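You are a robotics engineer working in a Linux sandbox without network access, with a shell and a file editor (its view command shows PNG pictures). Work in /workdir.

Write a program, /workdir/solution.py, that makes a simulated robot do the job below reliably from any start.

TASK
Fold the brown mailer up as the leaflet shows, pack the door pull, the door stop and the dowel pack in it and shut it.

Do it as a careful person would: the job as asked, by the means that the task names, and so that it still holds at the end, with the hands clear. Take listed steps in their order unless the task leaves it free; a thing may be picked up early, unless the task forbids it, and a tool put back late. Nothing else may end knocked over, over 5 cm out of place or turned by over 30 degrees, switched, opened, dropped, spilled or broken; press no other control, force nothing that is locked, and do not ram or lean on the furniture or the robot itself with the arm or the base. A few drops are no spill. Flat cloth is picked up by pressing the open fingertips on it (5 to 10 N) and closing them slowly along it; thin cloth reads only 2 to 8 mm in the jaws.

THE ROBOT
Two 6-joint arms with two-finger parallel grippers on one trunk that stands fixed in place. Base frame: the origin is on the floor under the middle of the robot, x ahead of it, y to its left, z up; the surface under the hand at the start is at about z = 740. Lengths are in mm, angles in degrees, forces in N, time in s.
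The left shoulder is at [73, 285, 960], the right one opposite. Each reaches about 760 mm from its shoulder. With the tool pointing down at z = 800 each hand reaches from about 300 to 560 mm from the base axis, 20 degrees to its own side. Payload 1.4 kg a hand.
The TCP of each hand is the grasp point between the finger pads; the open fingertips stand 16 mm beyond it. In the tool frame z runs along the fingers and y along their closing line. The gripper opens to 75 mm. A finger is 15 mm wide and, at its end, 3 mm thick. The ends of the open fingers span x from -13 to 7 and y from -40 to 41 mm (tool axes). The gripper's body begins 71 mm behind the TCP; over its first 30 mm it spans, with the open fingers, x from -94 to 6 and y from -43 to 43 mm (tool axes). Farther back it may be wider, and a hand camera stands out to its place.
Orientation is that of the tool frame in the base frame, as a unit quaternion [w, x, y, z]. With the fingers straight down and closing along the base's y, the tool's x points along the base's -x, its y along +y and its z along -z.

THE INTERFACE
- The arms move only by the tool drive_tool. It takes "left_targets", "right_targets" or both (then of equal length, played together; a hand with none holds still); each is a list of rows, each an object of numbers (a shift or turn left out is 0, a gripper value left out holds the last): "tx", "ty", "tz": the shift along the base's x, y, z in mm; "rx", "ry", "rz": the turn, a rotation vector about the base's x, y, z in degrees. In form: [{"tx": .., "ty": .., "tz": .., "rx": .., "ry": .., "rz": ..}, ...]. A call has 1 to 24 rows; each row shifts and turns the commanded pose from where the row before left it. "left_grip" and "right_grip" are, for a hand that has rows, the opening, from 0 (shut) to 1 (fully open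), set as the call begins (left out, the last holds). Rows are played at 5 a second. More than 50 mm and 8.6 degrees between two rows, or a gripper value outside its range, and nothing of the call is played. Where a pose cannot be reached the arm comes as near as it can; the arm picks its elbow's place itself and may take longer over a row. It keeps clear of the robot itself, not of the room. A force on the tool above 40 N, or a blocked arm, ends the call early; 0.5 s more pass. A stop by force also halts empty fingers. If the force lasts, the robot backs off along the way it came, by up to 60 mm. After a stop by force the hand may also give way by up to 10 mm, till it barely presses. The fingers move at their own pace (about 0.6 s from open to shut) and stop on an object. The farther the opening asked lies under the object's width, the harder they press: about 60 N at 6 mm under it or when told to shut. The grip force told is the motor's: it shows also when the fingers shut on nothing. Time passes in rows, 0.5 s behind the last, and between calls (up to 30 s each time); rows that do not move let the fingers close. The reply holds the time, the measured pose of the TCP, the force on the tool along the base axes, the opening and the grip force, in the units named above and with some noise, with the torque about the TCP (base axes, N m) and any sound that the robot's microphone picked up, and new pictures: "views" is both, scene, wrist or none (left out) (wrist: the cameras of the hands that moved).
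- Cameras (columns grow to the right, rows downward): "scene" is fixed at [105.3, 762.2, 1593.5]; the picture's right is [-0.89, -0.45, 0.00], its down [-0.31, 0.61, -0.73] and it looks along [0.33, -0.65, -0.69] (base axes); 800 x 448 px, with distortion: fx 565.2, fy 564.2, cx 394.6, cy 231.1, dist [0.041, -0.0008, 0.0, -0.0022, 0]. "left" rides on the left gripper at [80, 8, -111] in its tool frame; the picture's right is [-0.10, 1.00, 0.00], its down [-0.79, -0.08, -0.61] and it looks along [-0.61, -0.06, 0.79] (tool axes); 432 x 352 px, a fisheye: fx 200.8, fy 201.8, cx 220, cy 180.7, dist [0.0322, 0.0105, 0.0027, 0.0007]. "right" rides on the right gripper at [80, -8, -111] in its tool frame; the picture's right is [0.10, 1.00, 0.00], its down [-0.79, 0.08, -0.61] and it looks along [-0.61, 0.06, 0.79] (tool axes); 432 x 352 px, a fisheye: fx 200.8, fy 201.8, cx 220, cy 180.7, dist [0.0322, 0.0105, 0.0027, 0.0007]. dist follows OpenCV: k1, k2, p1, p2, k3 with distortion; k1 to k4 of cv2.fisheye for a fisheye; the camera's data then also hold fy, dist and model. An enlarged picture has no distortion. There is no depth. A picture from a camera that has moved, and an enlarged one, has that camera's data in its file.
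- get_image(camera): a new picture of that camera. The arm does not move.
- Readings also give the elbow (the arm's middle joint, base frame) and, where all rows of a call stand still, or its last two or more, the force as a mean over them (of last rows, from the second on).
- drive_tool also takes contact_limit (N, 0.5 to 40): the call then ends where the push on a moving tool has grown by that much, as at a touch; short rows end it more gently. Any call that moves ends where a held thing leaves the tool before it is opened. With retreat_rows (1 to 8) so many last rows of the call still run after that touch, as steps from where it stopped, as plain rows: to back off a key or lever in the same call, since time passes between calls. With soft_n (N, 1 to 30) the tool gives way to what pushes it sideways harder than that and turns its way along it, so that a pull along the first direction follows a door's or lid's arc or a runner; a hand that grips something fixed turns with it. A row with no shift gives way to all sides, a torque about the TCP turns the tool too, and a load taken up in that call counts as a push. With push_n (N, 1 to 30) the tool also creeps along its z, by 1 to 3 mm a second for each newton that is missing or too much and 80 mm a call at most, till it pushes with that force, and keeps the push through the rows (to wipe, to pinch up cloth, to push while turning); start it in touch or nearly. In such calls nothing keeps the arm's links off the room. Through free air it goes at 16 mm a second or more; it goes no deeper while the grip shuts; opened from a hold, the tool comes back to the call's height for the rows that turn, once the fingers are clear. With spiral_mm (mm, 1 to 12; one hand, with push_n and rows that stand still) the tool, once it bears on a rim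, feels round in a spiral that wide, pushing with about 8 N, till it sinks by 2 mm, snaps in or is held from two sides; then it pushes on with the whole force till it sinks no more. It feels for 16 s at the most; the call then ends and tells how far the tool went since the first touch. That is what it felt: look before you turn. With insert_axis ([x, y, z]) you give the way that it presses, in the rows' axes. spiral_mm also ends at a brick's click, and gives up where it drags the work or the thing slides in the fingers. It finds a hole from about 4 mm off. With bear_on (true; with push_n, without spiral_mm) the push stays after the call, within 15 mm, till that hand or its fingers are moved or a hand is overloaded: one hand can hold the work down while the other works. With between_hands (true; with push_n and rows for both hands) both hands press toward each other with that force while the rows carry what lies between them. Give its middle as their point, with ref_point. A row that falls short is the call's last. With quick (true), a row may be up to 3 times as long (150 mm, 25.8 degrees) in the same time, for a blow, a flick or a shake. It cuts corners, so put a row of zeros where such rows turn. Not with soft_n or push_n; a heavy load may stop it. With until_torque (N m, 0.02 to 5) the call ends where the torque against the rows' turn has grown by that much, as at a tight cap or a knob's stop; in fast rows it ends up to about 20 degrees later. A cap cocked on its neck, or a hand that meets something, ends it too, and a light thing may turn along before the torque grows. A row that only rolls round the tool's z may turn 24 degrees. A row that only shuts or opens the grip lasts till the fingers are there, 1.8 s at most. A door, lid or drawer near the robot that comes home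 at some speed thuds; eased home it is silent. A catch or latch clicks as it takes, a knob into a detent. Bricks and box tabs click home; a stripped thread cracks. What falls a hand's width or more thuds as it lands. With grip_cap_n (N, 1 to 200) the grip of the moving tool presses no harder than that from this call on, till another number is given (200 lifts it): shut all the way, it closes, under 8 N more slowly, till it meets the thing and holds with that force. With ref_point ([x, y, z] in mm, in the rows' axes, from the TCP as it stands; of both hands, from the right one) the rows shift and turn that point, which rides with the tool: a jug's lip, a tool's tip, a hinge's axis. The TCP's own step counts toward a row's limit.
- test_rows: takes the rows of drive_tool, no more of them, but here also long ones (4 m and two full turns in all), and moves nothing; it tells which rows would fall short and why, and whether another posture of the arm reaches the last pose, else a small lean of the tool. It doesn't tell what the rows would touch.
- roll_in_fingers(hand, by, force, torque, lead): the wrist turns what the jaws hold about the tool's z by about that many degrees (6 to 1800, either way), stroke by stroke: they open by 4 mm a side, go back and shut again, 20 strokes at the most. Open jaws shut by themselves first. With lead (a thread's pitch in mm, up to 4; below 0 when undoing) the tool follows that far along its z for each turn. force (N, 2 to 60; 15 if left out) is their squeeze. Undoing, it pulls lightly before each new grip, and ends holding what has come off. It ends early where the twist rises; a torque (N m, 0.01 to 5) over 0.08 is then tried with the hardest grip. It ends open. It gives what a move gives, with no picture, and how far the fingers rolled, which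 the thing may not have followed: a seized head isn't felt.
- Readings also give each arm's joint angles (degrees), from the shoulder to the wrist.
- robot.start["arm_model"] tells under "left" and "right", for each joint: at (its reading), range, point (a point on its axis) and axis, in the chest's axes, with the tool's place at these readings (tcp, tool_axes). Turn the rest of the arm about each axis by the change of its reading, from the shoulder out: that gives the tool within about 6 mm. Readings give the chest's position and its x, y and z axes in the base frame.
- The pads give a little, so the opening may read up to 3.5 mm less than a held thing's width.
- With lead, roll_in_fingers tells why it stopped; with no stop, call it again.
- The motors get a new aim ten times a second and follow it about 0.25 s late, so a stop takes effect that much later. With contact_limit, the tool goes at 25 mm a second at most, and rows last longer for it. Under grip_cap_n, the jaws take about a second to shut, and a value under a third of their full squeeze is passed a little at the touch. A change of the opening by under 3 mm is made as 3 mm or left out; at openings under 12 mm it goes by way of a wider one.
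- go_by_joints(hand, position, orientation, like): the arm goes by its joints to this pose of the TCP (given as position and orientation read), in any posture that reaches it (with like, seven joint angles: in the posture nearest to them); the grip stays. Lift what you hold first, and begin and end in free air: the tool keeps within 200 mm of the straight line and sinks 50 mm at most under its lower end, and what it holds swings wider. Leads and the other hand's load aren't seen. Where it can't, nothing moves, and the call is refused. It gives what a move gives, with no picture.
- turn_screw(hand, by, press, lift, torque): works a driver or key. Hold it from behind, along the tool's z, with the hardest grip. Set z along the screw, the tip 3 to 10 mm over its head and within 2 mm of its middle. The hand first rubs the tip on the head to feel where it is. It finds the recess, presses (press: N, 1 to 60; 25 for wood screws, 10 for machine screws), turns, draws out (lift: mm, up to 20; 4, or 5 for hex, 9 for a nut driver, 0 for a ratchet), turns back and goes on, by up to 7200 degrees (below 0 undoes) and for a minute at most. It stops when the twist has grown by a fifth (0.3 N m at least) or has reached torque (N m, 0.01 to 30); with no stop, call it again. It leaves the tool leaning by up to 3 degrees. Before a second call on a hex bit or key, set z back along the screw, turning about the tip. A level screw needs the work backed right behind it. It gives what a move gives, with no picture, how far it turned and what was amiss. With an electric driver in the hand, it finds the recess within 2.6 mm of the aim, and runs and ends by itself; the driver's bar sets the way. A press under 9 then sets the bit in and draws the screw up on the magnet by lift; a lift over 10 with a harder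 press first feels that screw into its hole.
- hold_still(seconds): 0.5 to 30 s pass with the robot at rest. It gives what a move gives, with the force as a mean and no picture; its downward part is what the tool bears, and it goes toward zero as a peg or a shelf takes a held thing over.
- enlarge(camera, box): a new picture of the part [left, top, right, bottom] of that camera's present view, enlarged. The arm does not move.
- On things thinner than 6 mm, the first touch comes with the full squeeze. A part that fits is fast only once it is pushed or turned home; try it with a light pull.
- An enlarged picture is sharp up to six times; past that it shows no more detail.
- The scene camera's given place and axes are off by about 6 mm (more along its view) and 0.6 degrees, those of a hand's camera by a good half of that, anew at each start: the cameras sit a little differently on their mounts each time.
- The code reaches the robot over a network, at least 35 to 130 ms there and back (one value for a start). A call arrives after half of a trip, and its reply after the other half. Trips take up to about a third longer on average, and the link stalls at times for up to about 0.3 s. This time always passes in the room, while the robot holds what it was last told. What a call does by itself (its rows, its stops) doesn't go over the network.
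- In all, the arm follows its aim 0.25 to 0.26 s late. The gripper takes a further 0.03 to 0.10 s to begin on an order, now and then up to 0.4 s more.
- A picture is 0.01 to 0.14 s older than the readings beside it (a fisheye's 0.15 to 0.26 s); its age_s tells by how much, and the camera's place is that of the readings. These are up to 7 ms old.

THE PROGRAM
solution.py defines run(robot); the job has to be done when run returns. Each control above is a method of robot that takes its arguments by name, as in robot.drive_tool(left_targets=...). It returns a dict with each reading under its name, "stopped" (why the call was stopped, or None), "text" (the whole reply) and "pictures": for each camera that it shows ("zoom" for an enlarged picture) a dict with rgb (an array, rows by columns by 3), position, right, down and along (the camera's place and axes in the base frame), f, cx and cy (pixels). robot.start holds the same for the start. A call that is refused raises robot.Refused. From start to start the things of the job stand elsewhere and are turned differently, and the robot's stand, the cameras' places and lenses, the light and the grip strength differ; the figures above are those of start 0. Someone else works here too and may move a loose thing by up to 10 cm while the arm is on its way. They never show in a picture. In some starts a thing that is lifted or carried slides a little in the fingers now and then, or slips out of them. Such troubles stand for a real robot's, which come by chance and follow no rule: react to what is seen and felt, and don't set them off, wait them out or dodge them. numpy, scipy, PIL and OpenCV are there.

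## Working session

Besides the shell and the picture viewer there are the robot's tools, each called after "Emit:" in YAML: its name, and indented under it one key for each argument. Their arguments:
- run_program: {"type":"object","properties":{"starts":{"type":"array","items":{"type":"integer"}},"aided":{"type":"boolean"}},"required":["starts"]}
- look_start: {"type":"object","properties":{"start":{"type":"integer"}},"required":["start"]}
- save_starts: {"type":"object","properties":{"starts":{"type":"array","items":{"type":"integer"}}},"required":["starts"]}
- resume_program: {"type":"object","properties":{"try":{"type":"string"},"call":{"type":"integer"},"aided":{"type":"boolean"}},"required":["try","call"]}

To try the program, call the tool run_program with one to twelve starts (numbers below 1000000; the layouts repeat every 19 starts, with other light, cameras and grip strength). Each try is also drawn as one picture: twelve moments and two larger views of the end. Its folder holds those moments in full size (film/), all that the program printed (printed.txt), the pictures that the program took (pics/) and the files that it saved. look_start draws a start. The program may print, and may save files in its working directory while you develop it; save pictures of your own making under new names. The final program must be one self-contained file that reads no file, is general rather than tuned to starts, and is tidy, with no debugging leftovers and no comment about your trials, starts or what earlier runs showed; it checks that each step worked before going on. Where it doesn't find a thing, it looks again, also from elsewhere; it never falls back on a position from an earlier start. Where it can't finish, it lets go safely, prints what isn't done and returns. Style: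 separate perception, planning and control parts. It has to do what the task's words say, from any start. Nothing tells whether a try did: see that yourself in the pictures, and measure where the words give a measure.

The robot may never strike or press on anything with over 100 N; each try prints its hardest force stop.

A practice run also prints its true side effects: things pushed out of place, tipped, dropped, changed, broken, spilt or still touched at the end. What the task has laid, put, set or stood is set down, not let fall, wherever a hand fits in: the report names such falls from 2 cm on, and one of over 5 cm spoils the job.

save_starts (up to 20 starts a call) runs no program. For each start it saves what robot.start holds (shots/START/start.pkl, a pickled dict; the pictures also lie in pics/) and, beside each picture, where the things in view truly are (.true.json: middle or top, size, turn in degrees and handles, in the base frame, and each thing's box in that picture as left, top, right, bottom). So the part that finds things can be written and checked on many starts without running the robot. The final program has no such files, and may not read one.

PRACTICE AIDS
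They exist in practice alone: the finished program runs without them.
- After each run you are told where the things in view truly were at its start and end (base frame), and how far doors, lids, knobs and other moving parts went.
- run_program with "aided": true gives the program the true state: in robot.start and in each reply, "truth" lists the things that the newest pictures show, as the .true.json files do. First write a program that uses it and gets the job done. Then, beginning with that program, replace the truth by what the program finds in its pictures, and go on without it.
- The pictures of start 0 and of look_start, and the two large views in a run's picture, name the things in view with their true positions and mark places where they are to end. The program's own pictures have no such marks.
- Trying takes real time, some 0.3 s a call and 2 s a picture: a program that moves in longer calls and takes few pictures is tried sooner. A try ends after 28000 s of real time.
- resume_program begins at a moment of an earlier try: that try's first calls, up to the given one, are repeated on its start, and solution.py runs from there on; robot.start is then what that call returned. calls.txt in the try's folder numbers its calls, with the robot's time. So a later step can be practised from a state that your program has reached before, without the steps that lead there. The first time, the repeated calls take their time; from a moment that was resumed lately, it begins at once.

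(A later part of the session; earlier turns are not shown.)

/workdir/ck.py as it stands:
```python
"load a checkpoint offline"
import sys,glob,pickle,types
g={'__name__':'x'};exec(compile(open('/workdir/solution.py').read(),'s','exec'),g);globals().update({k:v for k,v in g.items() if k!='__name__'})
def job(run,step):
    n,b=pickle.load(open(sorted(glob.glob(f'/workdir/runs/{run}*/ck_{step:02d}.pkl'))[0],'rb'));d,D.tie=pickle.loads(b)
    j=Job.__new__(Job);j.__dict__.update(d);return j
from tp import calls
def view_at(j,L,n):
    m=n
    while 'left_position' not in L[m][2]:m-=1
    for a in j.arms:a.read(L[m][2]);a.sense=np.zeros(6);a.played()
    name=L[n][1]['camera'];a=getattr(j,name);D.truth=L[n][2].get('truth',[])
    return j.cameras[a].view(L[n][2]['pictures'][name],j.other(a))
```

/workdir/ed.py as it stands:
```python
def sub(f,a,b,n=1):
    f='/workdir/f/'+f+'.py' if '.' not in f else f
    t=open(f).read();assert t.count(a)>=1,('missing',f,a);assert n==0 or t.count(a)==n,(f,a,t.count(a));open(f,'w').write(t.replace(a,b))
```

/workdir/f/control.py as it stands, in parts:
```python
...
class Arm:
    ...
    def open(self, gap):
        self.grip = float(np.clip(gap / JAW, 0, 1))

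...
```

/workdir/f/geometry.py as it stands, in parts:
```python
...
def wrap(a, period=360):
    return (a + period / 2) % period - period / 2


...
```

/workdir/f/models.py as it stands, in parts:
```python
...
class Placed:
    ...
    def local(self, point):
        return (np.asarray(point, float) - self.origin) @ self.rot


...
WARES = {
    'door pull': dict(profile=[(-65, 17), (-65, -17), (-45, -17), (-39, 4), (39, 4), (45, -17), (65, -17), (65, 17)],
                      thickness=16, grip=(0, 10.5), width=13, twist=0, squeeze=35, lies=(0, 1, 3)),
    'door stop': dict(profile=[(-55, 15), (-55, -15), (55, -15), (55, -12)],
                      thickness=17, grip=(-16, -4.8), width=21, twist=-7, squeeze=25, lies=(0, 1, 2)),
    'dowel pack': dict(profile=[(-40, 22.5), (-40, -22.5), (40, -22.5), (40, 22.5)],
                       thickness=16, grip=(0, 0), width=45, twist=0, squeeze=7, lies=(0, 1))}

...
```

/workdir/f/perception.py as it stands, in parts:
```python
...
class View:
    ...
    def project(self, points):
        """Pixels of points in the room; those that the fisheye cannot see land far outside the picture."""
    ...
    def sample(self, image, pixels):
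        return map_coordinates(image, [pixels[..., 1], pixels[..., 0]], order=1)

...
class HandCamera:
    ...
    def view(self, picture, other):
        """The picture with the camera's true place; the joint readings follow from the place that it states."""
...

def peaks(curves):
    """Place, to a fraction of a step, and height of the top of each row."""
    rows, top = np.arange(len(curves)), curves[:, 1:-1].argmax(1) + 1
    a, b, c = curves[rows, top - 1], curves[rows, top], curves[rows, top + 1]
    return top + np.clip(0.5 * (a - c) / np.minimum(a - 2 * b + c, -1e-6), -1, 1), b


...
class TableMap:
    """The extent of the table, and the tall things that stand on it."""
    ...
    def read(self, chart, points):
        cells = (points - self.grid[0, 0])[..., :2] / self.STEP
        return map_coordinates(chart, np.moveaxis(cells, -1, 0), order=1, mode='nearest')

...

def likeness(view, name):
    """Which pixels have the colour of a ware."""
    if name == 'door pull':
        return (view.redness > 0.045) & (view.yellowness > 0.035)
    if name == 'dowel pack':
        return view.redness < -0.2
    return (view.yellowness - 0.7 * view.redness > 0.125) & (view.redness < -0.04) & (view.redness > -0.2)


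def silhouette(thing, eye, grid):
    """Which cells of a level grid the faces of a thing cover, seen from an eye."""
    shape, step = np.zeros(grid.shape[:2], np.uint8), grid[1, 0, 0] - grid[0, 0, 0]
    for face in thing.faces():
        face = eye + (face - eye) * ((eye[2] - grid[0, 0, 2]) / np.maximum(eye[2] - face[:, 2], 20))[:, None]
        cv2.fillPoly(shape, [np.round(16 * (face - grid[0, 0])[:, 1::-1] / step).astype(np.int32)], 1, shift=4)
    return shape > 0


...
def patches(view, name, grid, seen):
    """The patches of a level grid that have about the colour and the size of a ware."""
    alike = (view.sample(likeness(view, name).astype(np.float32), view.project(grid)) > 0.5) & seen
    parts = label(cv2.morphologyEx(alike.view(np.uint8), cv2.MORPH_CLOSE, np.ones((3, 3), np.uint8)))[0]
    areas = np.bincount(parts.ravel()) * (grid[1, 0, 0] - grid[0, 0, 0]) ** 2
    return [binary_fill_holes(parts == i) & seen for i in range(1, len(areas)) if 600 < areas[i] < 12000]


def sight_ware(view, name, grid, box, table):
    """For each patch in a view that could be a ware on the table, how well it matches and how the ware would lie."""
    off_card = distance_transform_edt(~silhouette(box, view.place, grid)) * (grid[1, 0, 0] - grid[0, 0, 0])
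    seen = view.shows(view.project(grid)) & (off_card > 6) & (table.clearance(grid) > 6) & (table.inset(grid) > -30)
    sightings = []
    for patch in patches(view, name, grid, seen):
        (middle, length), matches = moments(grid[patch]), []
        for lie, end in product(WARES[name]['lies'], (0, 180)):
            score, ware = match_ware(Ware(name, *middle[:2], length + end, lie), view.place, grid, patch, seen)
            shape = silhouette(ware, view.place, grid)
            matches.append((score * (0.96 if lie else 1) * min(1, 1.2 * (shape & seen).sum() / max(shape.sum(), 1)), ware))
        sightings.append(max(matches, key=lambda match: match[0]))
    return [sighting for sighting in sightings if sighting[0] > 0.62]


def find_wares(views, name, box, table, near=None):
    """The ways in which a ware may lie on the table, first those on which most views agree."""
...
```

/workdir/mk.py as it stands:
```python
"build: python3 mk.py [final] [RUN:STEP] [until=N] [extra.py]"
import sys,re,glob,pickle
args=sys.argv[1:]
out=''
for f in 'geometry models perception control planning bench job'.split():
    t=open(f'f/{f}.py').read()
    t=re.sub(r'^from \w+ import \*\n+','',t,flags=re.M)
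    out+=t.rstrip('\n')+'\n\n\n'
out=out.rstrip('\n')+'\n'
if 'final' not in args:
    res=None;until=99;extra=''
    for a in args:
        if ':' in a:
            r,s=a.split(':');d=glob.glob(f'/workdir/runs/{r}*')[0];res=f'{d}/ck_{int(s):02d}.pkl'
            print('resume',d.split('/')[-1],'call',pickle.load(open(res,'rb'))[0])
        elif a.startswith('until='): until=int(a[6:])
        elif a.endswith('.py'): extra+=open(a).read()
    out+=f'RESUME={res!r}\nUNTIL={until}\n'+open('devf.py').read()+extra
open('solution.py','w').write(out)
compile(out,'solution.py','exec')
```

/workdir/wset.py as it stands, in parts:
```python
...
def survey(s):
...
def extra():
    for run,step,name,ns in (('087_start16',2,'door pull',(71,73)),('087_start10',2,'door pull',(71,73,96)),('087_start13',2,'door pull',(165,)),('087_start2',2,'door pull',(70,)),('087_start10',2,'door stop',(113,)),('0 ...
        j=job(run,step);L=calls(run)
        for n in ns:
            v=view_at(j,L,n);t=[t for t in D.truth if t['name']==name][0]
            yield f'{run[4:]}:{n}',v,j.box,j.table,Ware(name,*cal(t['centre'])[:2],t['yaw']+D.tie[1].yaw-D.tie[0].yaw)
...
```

```bash
cd /workdir; python3 - <<'EOF'
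from ed import sub
import re
t=open('f/perception.py').read()
a=t.index('def likeness(');b=t.index('def silhouette(')
t=t[:a]+'''def likeness(view, name, grid, seen):
    """Which cells of a level grid differ in colour from the table around them as a ware does."""
    pixels, window, contrast = view.project(grid), 2 * int(60 / pitch(grid)) + 1, []
    for image in (view.redness, view.yellowness):
        values = view.sample(image, pixels)
        levels = np.clip(128.5 + 250 * np.where(seen, values, np.median(values[seen])), 0, 255).astype(np.uint8)
        contrast.append(values - (cv2.medianBlur(levels, window) - 128.0) / 250)
    ratio = (contrast[0] + 1j * contrast[1]) / complex(*WARES[name]['tint'])
    return (ratio.real > 0.5) & (ratio.real < 2) & (np.abs(ratio.imag) < 0.7 * ratio.real) & seen


'''+t[b:]
open('f/perception.py','w').write(t)
sub('perception','''def peaks(curves):''','''def pitch(grid):
    return grid[1, 0, 0] - grid[0, 0, 0]


def peaks(curves):''')
sub('perception','''    shape, step = np.zeros(grid.shape[:2], np.uint8), grid[1, 0, 0] - grid[0, 0, 0]''','''    shape, step = np.zeros(grid.shape[:2], np.uint8), pitch(grid)''')
sub('perception','''    alike = (view.sample(likeness(view, name).astype(np.float32), view.project(grid)) > 0.5) & seen
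    parts = label(cv2.morphologyEx(alike.view(np.uint8), cv2.MORPH_CLOSE, np.ones((3, 3), np.uint8)))[0]
    areas = np.bincount(parts.ravel()) * (grid[1, 0, 0] - grid[0, 0, 0]) ** 2
''','''    alike = likeness(view, name, grid, seen).view(np.uint8)
    parts = label(cv2.morphologyEx(alike, cv2.MORPH_CLOSE, np.ones((3, 3), np.uint8)))[0]
    areas = np.bincount(parts.ravel()) * pitch(grid) ** 2
''')
sub('perception','''* (grid[1, 0, 0] - grid[0, 0, 0])
    seen''','''* pitch(grid)
    seen''')
sub('perception','''    for patch in patches(view, name, grid, seen):
''','''    for patch in patches(view, name, grid, seen) if seen.any() else []:
''')
sub('perception','''            matches.append((score * (0.96 if lie else 1) * min(1, 1.2 * (shape & seen).sum() / max(shape.sum(), 1)), ware))
''','''            visible = min(1, 1.2 * (shape & seen).sum() / max(shape.sum(), 1))
            matches.append((score * visible * (0.96 if lie else 1), ware))
''')
sub('models',"squeeze=35, lies=(0, 1, 3)),","squeeze=35, lies=(0, 1, 3),\n                      tint=(0.12, 0.1)),")
sub('models',"squeeze=25, lies=(0, 1, 2)),","squeeze=25, lies=(0, 1, 2),\n                      tint=(-0.1, 0.15)),")
sub('models',"squeeze=7, lies=(0, 1))}","squeeze=7, lies=(0, 1),\n                       tint=(-0.5, 0.24))}")
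EOF
python3 mk.py; cat > t_w2.py <<'EOF'
from wset import *
def f(w,T):
    return f"{w.lie} {T.local(w.origin)[:2].round()} {wrap(w.yaw-T.yaw,180 if w.name=='dowel pack' else 360):.0f}" if w else '-'
for s in range(19):
    V,b,T=survey(s);S=[v for tag,a,v in V if tag=='survey'];M=TableMap(S,b);txt='';t=time.time() if 0 else 0
    for n in WARES:
        ws=find_wares(S,n,b,M);txt+=f' | #{len(ws)} '+f((ws+[None])[0],T[n])
        for v in [v for tag,a,v in V if tag==n]:txt+=' > '+f((find_wares([v],n,b,M,T[n])+[None])[0],T[n])
    print(s,txt)
for tag,v,b,M,T in extra():print(tag,T.name,f((find_wares([v],T.name,b,M,T)+[None])[0],T))
EOF
time python3 t_w2.py
```

```text
0  | #1 0 [-0. -3.] -1 > 0 [-0. -1.] -1 | #1 0 [4. 4.] -2 > 0 [ 2. -1.] -1 | #1 0 [-6. -5.] -2 > 0 [-3. -1.] -1
1  | #1 0 [-2. -1.] 1 > 0 [-8. -0.] 1 | #1 0 [ 0. -3.] 0 > 0 [-2. -1.] 0 | #1 0 [-6. -2.] 0 > 0 [-3.  1.] 1
2  | #1 0 [ 3. -3.] 0 > 0 [ 2. -3.] 0 | #1 0 [-2.  1.] 1 > 0 [-2. -3.] -0 | #1 0 [6. 1.] 3 > 0 [6. 2.] 14
3  | #1 0 [-1. -1.] 2 > 0 [ 3. -1.] 1 | #1 2 [ -5. -15.] -14 > 0 [-1.  1.] 0 | #1 0 [-7.  4.] -5 > 0 [-1.  2.] 0
4  | #1 0 [3. 1.] -0 > 0 [2. 2.] 0 | #4 0 [-4.  2.] 0 > 0 [1. 1.] 0 | #1 0 [-3. -3.] 0 > 0 [-3. -2.] 1
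5  | #1 0 [-3. -1.] 0 > 0 [-0. -3.] -1 | #2 0 [ 1. -4.] -0 > 0 [-2. -1.] -1 | #1 0 [ 5. -2.] -2 > 0 [ 4. -4.] -0
6  | #1 0 [0. 3.] -0 > 0 [-1.  2.] -0 | #2 0 [-4. -0.] -0 > 0 [ 1. -1.] -0 | #1 0 [-1. -2.] -4 > 0 [-3.  1.] -0
7  | #1 0 [2. 1.] 2 > 0 [6. 2.] 0 | #2 0 [-3.  2.] 1 > 0 [-3.  3.] -0 | #1 0 [-5.  3.] 4 > 0 [-1.  2.] 2
8  | #1 0 [ 0. -3.] 0 > 0 [ 1. -1.] -1 | #2 0 [-2.  2.] -0 > 0 [ 0. -3.] -0 | #1 0 [-2. -1.] 0 > 0 [-2.  4.] 1
9  | #1 0 [-7. -6.] 0 > 0 [-5. -4.] 0 | #1 0 [-1. -0.] 2 > 0 [ 3. -1.] 0 | #1 0 [-9.  2.] 1 > 0 [-10.   1.] 0
10  | #1 0 [-7. -3.] 1 > 0 [-3. -1.] 0 | #3 0 [-5.  4.] -0 > 0 [-9.  5.] -0 | #1 0 [ 2. -4.] 1 > 0 [ 2. -2.] 0
11  | #1 0 [-5.  5.] -1 > 0 [1. 7.] -1 | #1 0 [-1.  4.] -1 > 0 [0. 3.] -1 | #1 0 [5. 5.] -1 > 0 [ 4. 13.] 0
12  | #1 0 [-2.  0.] 1 > 0 [2. 1.] -1 | #3 0 [ 2. -3.] -1 > 0 [-4.  3.] -0 | #1 0 [-3. -4.] 1 > 0 [-1.  1.] 1
13  | #1 0 [-2. -0.] 2 > 0 [-2. -3.] 0 | #1 0 [-0.  1.] -1 > 0 [-2. -0.] -1 | #1 0 [1. 0.] 0 > 0 [2. 1.] 1
14  | #1 0 [-0. -1.] -0 > 0 [ 1. -5.] -1 | #3 0 [1. 4.] 0 > 0 [2. 1.] -1 | #1 0 [-0.  5.] 3 > 0 [1. 4.] -0
15  | #1 0 [4. 7.] 0 > 0 [2. 4.] 0 | #1 0 [3. 4.] 1 > 0 [2. 0.] -0 | #1 0 [-0. -5.] -0 > 0 [ 3. -7.] -1
16  | #1 0 [ 2. -2.] 1 > 0 [ 2. -2.] -0 | #2 0 [10. -4.] 0 > 0 [ 8. -5.] 0 | #1 0 [-5. 14.] -2 > 0 [-18.  16.] -1
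17  | #1 0 [-7. -1.] 0 > 0 [-6.  1.] 1 | #3 0 [-6.  2.] 0 > 0 [-2.  2.] 1 | #1 0 [-5. -4.] -2 > 0 [-5. -6.] 0
18  | #1 0 [-1.  2.] 1 > 0 [-4.  3.] -1 | #2 0 [2. 1.] 2 > 0 [0. 1.] 1 | #1 0 [-0.  5.] 0 > 0 [ 1. -0.] 1
start16:71 door pull 0 [1. 3.] 0
start16:73 door pull 0 [-2.  3.] 1
start10:71 door pull 0 [-4.  2.] -0
start10:73 door pull 0 [-7. -2.] 1
start10:96 door pull 0 [-4. -0.] -1
start13:165 door pull 0 [-1. -2.] 1
start2:70 door pull 0 [ 0. -4.] -1
start10:113 door stop 0 [-6.  2.] 0
start10:127 dowel pack 0 [ 4. -0.] 0
start10:144 dowel pack 0 [ 3. -1.] 1
real	0m31.911s
user	0m31.515s
sys	0m0.284s
```

```bash
cd /workdir && ls && wc -l f/*.py && cat f/geometry.py f/models.py
```

```text
a1.py
a2.py
a3.py
a4.py
a5.py
a6.py
b.sh
base.py
blk.py
build.py
check.py
ck.py
core.py
ctl.py
d.sh
d2.sh
dev.py
devf.py
devx.py
dry.py
e1.py
e10.py
e11.py
e2.py
e3.py
e4.py
e5.py
e6.py
e7.py
e8.py
e9.py
ed.py
f
g.sh
g1.py
g10.py
g11.py
g12.py
g13.py
g14.py
g15.py
g16.py
g17.py
g18.py
g19.py
g2.py
g20.py
g21.py
g22.py
g23.py
g24.py
g25.py
g26.py
g27.py
g28.py
g29.py
g3.py
g30.py
g31.py
g32.py
g33.py
g34.py
g35.py
g36.py
g37.py
g38.py
g4.py
g40.py
g41.py
g42.py
g5.py
g6.py
g7.py
g8.py
g9.py
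geo.py
kin.py
lag.py
mk.py
mkset.py
model.py
mont.py
motion.py
motion_new.py
opt.py
opt2.py
ov.py
pics
pv.py
rc.py
runs
s17.py
shots
sight.py
solution.py
start0
steps.py
sv.py
t1.py
t2.py
t_sl.py
t_w.py
t_w2.py
t_y.py
tab.py
tape.py
tfit.py
tmap.py
tmp
tp.py
tplan.py
tplan2.py
tv.py
tv2.py
v.sh
v1.py
vis.py
wset.py
x1.py
x10.py
x11.py
x12.py
x2.py
x3.py
x4.py
x5.py
x6.py
x7.py
x8.py
x9.py
y1.py
y2.py
y3.py
y4.py
y5.py
y6.py
y7.py
y8.py
y9.py
z1.py
z2.py
   205 f/bench.py
   340 f/control.py
   134 f/geometry.py
   608 f/job.py
   205 f/models.py
   504 f/perception.py
   487 f/planning.py
  2483 total
import copy
import heapq
from functools import cached_property, lru_cache, partial
from itertools import islice, product

import cv2
import numpy as np
from scipy.ndimage import binary_fill_holes, distance_transform_edt, gaussian_filter, label, map_coordinates
from scipy.optimize import least_squares
from scipy.spatial import cKDTree
from scipy.spatial.transform import Rotation, Slerp

TABLE = 740.0
FINGERTIP = 16.0
JAW = 75.0
U, V, UP = np.eye(3)


def unit(v):
    v = np.asarray(v, float)
    return v / np.linalg.norm(v)


def cos(a):
    return np.cos(np.radians(a))


def sin(a):
    return np.sin(np.radians(a))


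def heading(v):
    return np.degrees(np.arctan2(v[1], v[0]))


def wrap(a, period=360):
    return (a + period / 2) % period - period / 2


def turn(axis, angle):
    """Rotation matrix for an angle about a unit axis."""
    x, y, z = axis
    c, s = cos(angle), sin(angle)
    k = 1 - c
    return np.array([[c + x * x * k, x * y * k - z * s, x * z * k + y * s],
                     [y * x * k + z * s, c + y * y * k, y * z * k - x * s],
                     [z * x * k - y * s, z * y * k + x * s, c + z * z * k]])


def from_rotvec(v):
    return Rotation.from_rotvec(np.radians(v)).as_matrix()


def to_rotvec(rot):
    return np.degrees(Rotation.from_matrix(rot).as_rotvec())


def from_quat(q):
    return Rotation.from_quat([q[1], q[2], q[3], q[0]]).as_matrix()


def axes(fingers, camera):
    """Tool orientation from the way the fingers point and the side on which the camera sits."""
    z = unit(fingers)
    x = unit(np.asarray(camera, float) - z * (np.asarray(camera, float) @ z))
    return np.column_stack([x, np.cross(z, x), z])


def slope(azimuth, dip):
    """Direction toward an azimuth and down by an angle."""
    return np.array([cos(azimuth) * cos(dip), sin(azimuth) * cos(dip), -sin(dip)])


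def leaning(azimuth, tilt=0, roll=0):
    """Tool orientation with the fingers tilted from straight down toward an azimuth."""
    return turn(UP, azimuth) @ turn((0, 1, 0), -tilt) @ np.diag([-1.0, 1, -1]) @ turn(UP, roll)


class Chain:
    """Kinematics of one arm."""
    JOINTS = [0, 1, 3, 4, 5, 6]
    STRETCHED = np.array([[180], [180], [158], [180], [180], [180]])

    def __init__(self, model, chest=(0, 0, 960.0)):
        self.at = np.array(model['at'])[self.JOINTS]
        self.range = np.minimum(np.array(model['range'])[self.JOINTS], self.STRETCHED)
        self.points = np.array(model['point'])[self.JOINTS] + chest
        self.axes = np.array([unit(model['axis'][j]) for j in self.JOINTS])
        self.tcp = np.array(model['tcp']) + chest
        self.rot = Rotation.from_matrix(np.array(model['tool_axes']).T).as_matrix()

    def corrected(self, errors):
        """This chain with offsets in its six joints and a tilt of its mount."""
        chain, tilt, foot = copy.copy(self), from_rotvec(errors[6:9]), self.points[0]
        chain.at = self.at - errors[:6]
        chain.points, chain.tcp = foot + (self.points - foot) @ tilt.T, foot + tilt @ (self.tcp - foot)
        chain.axes, chain.rot = self.axes @ tilt.T, tilt @ self.rot
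        return chain

    def links(self, q):
        """TCP, tool axes, and a point and the direction of each joint axis."""
        rot, shift, points, directions = np.eye(3), np.zeros(3), [], []
        for point, axis, angle in zip(self.points, self.axes, q - self.at):
            points.append(rot @ point + shift)
            directions.append(rot @ axis)
            step = turn(axis, angle)
            shift = shift + rot @ (point - step @ point)
            rot = rot @ step
        return rot @ self.tcp + shift, rot @ self.rot, np.array(points), np.array(directions)

    def pose(self, q):
        return self.links(q)[:2]

    def solve(self, tcp, rot, q, steps=60):
        """Joint angles for a pose, sought from q, and by how much they miss it."""
        low, high = self.range.T
        best, damping = None, 100.0
        for _ in range(steps):
            p, r, points, directions = self.links(q)
            error = np.r_[tcp - p, 200 * np.radians(to_rotvec(rot @ r.T))]
            miss = np.linalg.norm(error)
            if best is None or miss < best[1]:
                best = q, miss, error, np.c_[np.cross(directions, p - points), 200 * directions].T
                damping = max(100.0, damping / 3)
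            else:
                damping *= 6
            q, miss, error, jac = best
            if miss < 0.05 or damping > 1e7:
                break
            push = jac.T @ error
            jac = jac * ~(((q <= low) & (push < 0)) | ((q >= high) & (push > 0)))
            step = np.degrees(jac.T @ np.linalg.solve(jac @ jac.T + damping * np.eye(6), error))
            q = np.clip(q + step * 25 / max(25, np.abs(step).max()), low, high)
        return best[:2]
from geometry import *


def mailer_panels():
    """Outline, hinge and parent of each panel, in the plane of the flat blank: u across, v toward the lid."""
    panels = {}

    def add(name, parent, pivot, axis, outline):
        panels[name] = dict(parent=parent, pivot=np.array([*pivot, 0.0]), axis=np.array([*axis, 0.0]),
                            outline=np.array(outline, float))

    def both(half):
        return half + [(-u, v) for u, v in half[::-1]]

    add('base', None, (0, 64), (-1, 0), both([(108.3, -64), (108.3, 64)]))
    add('front', 'base', (0, -64), (-1, 0),
        both([(0.1, -126), (6, -127.5), (10, -132), (11, -136.5), (105.3, -136.5), (105.3, -64)]))
    add('back', 'base', (0, 64), (1, 0), both([(105.3, 64), (105.3, 137)]))
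    add('lid', 'back', (0, 137), (1, 0), both([(97.3, 137), (97.3, 261.4)]))
    add('tuck', 'lid', (0, 261.4), (1, 0),
        both([(93, 261.4), (93, 306), (91.3, 314.4), (86.6, 321.6), (79.4, 326.3), (71, 328)]))
    flaps = [
        ('front ear', 'front', 105,
         [(105, -135), (140, -132.5), (165, -119.3), (165, -71), (161, -67.3), (105, -67.3)]),
        ('back ear', 'back', 105, [(105, 67.3), (161, 67.3), (165, 71), (165, 119.3), (140, 132.5), (105, 135)]),
        ('outer', 'base', 108.3, [(108.3, -65.2), (181.3, -65.2), (181.3, 65.2), (108.3, 65.2)]),
        ('top', 'outer', 181.3, [(181.3, -61.3), (188.1, -61.2), (188.1, 61.2), (181.3, 61.3)]),
        ('inner', 'top', 188.1, [(188.1, -61.2), (259.7, -58.2), (259.7, 58.2), (188.1, 61.2)]),
        ('wing', 'lid', 97.1, [(97.1, 139), (107, 140), (118, 144), (129, 151), (141, 162), (152, 175.5),
                               (162, 191), (162, 231), (97.1, 254)])]
    for side, s in (('right', 1), ('left', -1)):
        for name, parent, u, outline in flaps:
            parent = parent if parent in panels else f'{side} {parent}'
            add(f'{side} {name}', parent, (s * u, 0), (0, -s), [(s * a, b) for a, b in outline][::s])
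    return panels


def inside(outline, points):
    """Which points lie in a polygon."""
    x, y = points[..., 0, None], points[..., 1, None]
    a, b = outline, np.roll(outline, -1, 0)
    lean = (b[:, 0] - a[:, 0]) / (b[:, 1] - a[:, 1] + 1e-12)
    return (((a[:, 1] > y) != (b[:, 1] > y)) & (x < a[:, 0] + lean * (y - a[:, 1]))).sum(-1) % 2 == 1


def fill(outline, step):
    """Points that cover a polygon and its rim."""
    low, high = outline.min(0), outline.max(0)
    grid = np.stack(np.meshgrid(*[np.arange(a + step / 2, b, step) for a, b in zip(low, high)]), -1).reshape(-1, 2)
    rim = [np.linspace(a, b, 1 + int(np.linalg.norm(b - a) / step), endpoint=False)
           for a, b in zip(outline, np.roll(outline, -1, 0))]
    points = np.vstack([grid[inside(outline, grid)], *rim])
    return np.c_[points, np.zeros(len(points))]


def rim_samples():
    """Points along the rim of every panel: the panel's number, the point and the way out of the panel."""
    samples = []
    for number, panel in enumerate(PANELS.values()):
        for a, b in zip(panel['outline'], np.roll(panel['outline'], -1, 0)):
            count = round(np.linalg.norm(b - a) / 6.5)
            samples += [(number, [*(a + (i + 0.5) / count * (b - a)), 0], unit([b[1] - a[1], a[0] - b[0], 0]))
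                        for i in range(count)]
    return [np.array(column) for column in zip(*samples)]


def panel_raster():
    """The number of the panel at each square millimetre of the blank, or -1."""
    raster = np.full((2 * RASTER, 2 * RASTER), -1, np.int8)
    for number, panel in enumerate(PANELS.values()):
        cv2.fillPoly(raster, [np.round(panel['outline'][:, ::-1] + RASTER).astype(np.int32)], number)
    return raster


def panel_at(points):
    i, j = np.moveaxis(np.clip(np.round(points[..., :2]) + RASTER, 0, 2 * RASTER - 1).astype(int), -1, 0)
    return PANEL_RASTER[i, j]


CARD = 3.0
RASTER = 340
PANELS = mailer_panels()
PANEL_RASTER = panel_raster()
SURFACES = [fill(panel['outline'], 9) for panel in PANELS.values()]
RIM_PANEL, RIM_POINT, RIM_OUT = rim_samples()
BLANK_RIM = (panel_at(RIM_POINT + 2 * RIM_OUT) < 0) & (panel_at(RIM_POINT + 5 * RIM_OUT) < 0)


class Placed:
    """Something that lies level, at a place and a yaw."""

    def __init__(self, x, y, yaw, floor=TABLE):
        self.x, self.y, self.yaw = x, y, yaw
        self.rot = turn(UP, yaw)
        self.origin = np.array([x, y, floor])

    def point(self, local):
        return self.origin + np.asarray(local, float) @ self.rot.T

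    def local(self, point):
        return (np.asarray(point, float) - self.origin) @ self.rot


class Mailer(Placed):
    """Where the mailer lies and how far each crease is folded; the base's own angle tips it up at the front."""

    def __init__(self, x, y, yaw, folds=None):
        super().__init__(x, y, yaw)
        self.folds = {**dict.fromkeys(PANELS, 0.0), **(folds or {})}

    def folded(self, folds):
        return Mailer(self.x, self.y, self.yaw, {**self.folds, **folds})

    def at(self, x, y, yaw):
        return Mailer(x, y, yaw, self.folds)

    def toward(self, goal, part):
        """The state that lies part of the way from this one to another."""
        folds = {name: angle + part * (goal.folds[name] - angle) for name, angle in self.folds.items()}
        x, y, _ = self.origin + part * (goal.origin - self.origin)
        return Mailer(x, y, self.yaw + part * wrap(goal.yaw - self.yaw), folds)

    def apart(self, other):
        """How far the rim of the base lies from that of another."""
        return np.linalg.norm(self.origin - other.origin) + 2 * abs(wrap(self.yaw - other.yaw))

    @cached_property
    def frames(self):
        """Rotation and shift that take each panel's mid-plane from the flat blank into the room."""
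        frames = {}
        for name, panel in PANELS.items():
            rot, shift = frames.get(panel['parent'], (self.rot, self.origin + UP * CARD / 2))
            fold = turn(panel['axis'], self.folds[name])
            frames[name] = rot @ fold, shift + rot @ (panel['pivot'] - fold @ panel['pivot'])
        return frames

    @cached_property
    def stacked(self):
        return [np.array(column) for column in zip(*self.frames.values())]

    def on(self, name, u, v, off=0.0):
        """Place of a point of the flat blank that rides with a panel, off its outer face, and the panel's axes."""
        rot, shift = self.frames[name]
        return rot @ [u, v, -off] + shift, rot

    def carried(self, numbers, points):
        """Places of points of the flat blank that ride with the panels of these numbers."""
        rots, shifts = self.stacked
        return np.einsum('nij,nj->ni', rots[numbers], points) + shifts[numbers]

    def faces(self):
        return [panel['outline'] @ rot.T[:2] + shift
                for panel, (rot, shift) in zip(PANELS.values(), self.frames.values())]

    def cloud(self):
        return np.vstack([surface @ rot.T + shift for surface, (rot, shift) in zip(SURFACES, self.frames.values())])

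    def cast(self, eye, points):
        """Distance from an eye to the first panel on its way to each point, or infinity, and that panel's number."""
        rots, shifts = self.stacked
        rays = (points - eye) / np.linalg.norm(points - eye, axis=1)[:, None]
        start, ways = np.einsum('pi,pij->pj', eye - shifts, rots)[:, None], rays @ rots
        distance = -start[..., 2] / (ways[..., 2] + 1e-9)
        hit = (panel_at(start + distance[..., None] * ways) == np.arange(len(rots))[:, None]) & (distance > 0)
        distance = np.where(hit, distance, np.inf)
        return distance.min(0), distance.argmin(0)


WARES = {
    'door pull': dict(profile=[(-65, 17), (-65, -17), (-45, -17), (-39, 4), (39, 4), (45, -17), (65, -17), (65, 17)],
                      thickness=16, grip=(0, 10.5), width=13, twist=0, squeeze=35, lies=(0, 1, 3),
                      tint=(0.12, 0.1)),
    'door stop': dict(profile=[(-55, 15), (-55, -15), (55, -15), (55, -12)],
                      thickness=17, grip=(-16, -4.8), width=21, twist=-7, squeeze=25, lies=(0, 1, 2),
                      tint=(-0.1, 0.15)),
    'dowel pack': dict(profile=[(-40, 22.5), (-40, -22.5), (40, -22.5), (40, 22.5)],
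                       thickness=16, grip=(0, 0), width=45, twist=0, squeeze=7, lies=(0, 1),
                       tint=(-0.5, 0.24))}


class Ware(Placed):
    """A thing to be packed: a prism, rolled about its length by so many quarter turns."""

    def __init__(self, name, x, y, yaw, lie=0, floor=TABLE):
        super().__init__(x, y, yaw, floor)
        kind, roll = WARES[name], turn(U, 90 * lie)
        self.name, self.lie, self.squeeze = name, lie, kind['squeeze']
        ends = np.array([[(u, v, s * kind['thickness'] / 2) for u, v in kind['profile']] for s in (-1, 1)]) @ roll.T
        self.corners = ends - UP * ends[..., 2].min()
        self.height = self.corners[..., 2].max()
        self.grip = roll @ [*kind['grip'], 0] * [1, 1, 0]
        self.width = kind['thickness'] if lie % 2 else kind['width']
        self.twist = kind['twist'] * cos(90 * lie)

    def at(self, x, y, yaw, floor=TABLE):
        return Ware(self.name, x, y, yaw, self.lie, floor)

    def faces(self):
        near, far = self.point(self.corners)
        return [near, far, *np.stack([near, np.roll(near, -1, 0), np.roll(far, -1, 0), far], 1)]

    def cloud(self):
        low, high = self.corners.min((0, 1)), self.corners.max((0, 1))
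        footprint = np.array([low[:2], (high[0], low[1]), high[:2], (low[0], high[1])])
        return self.point(fill(footprint, 10) + UP * self.height)
```

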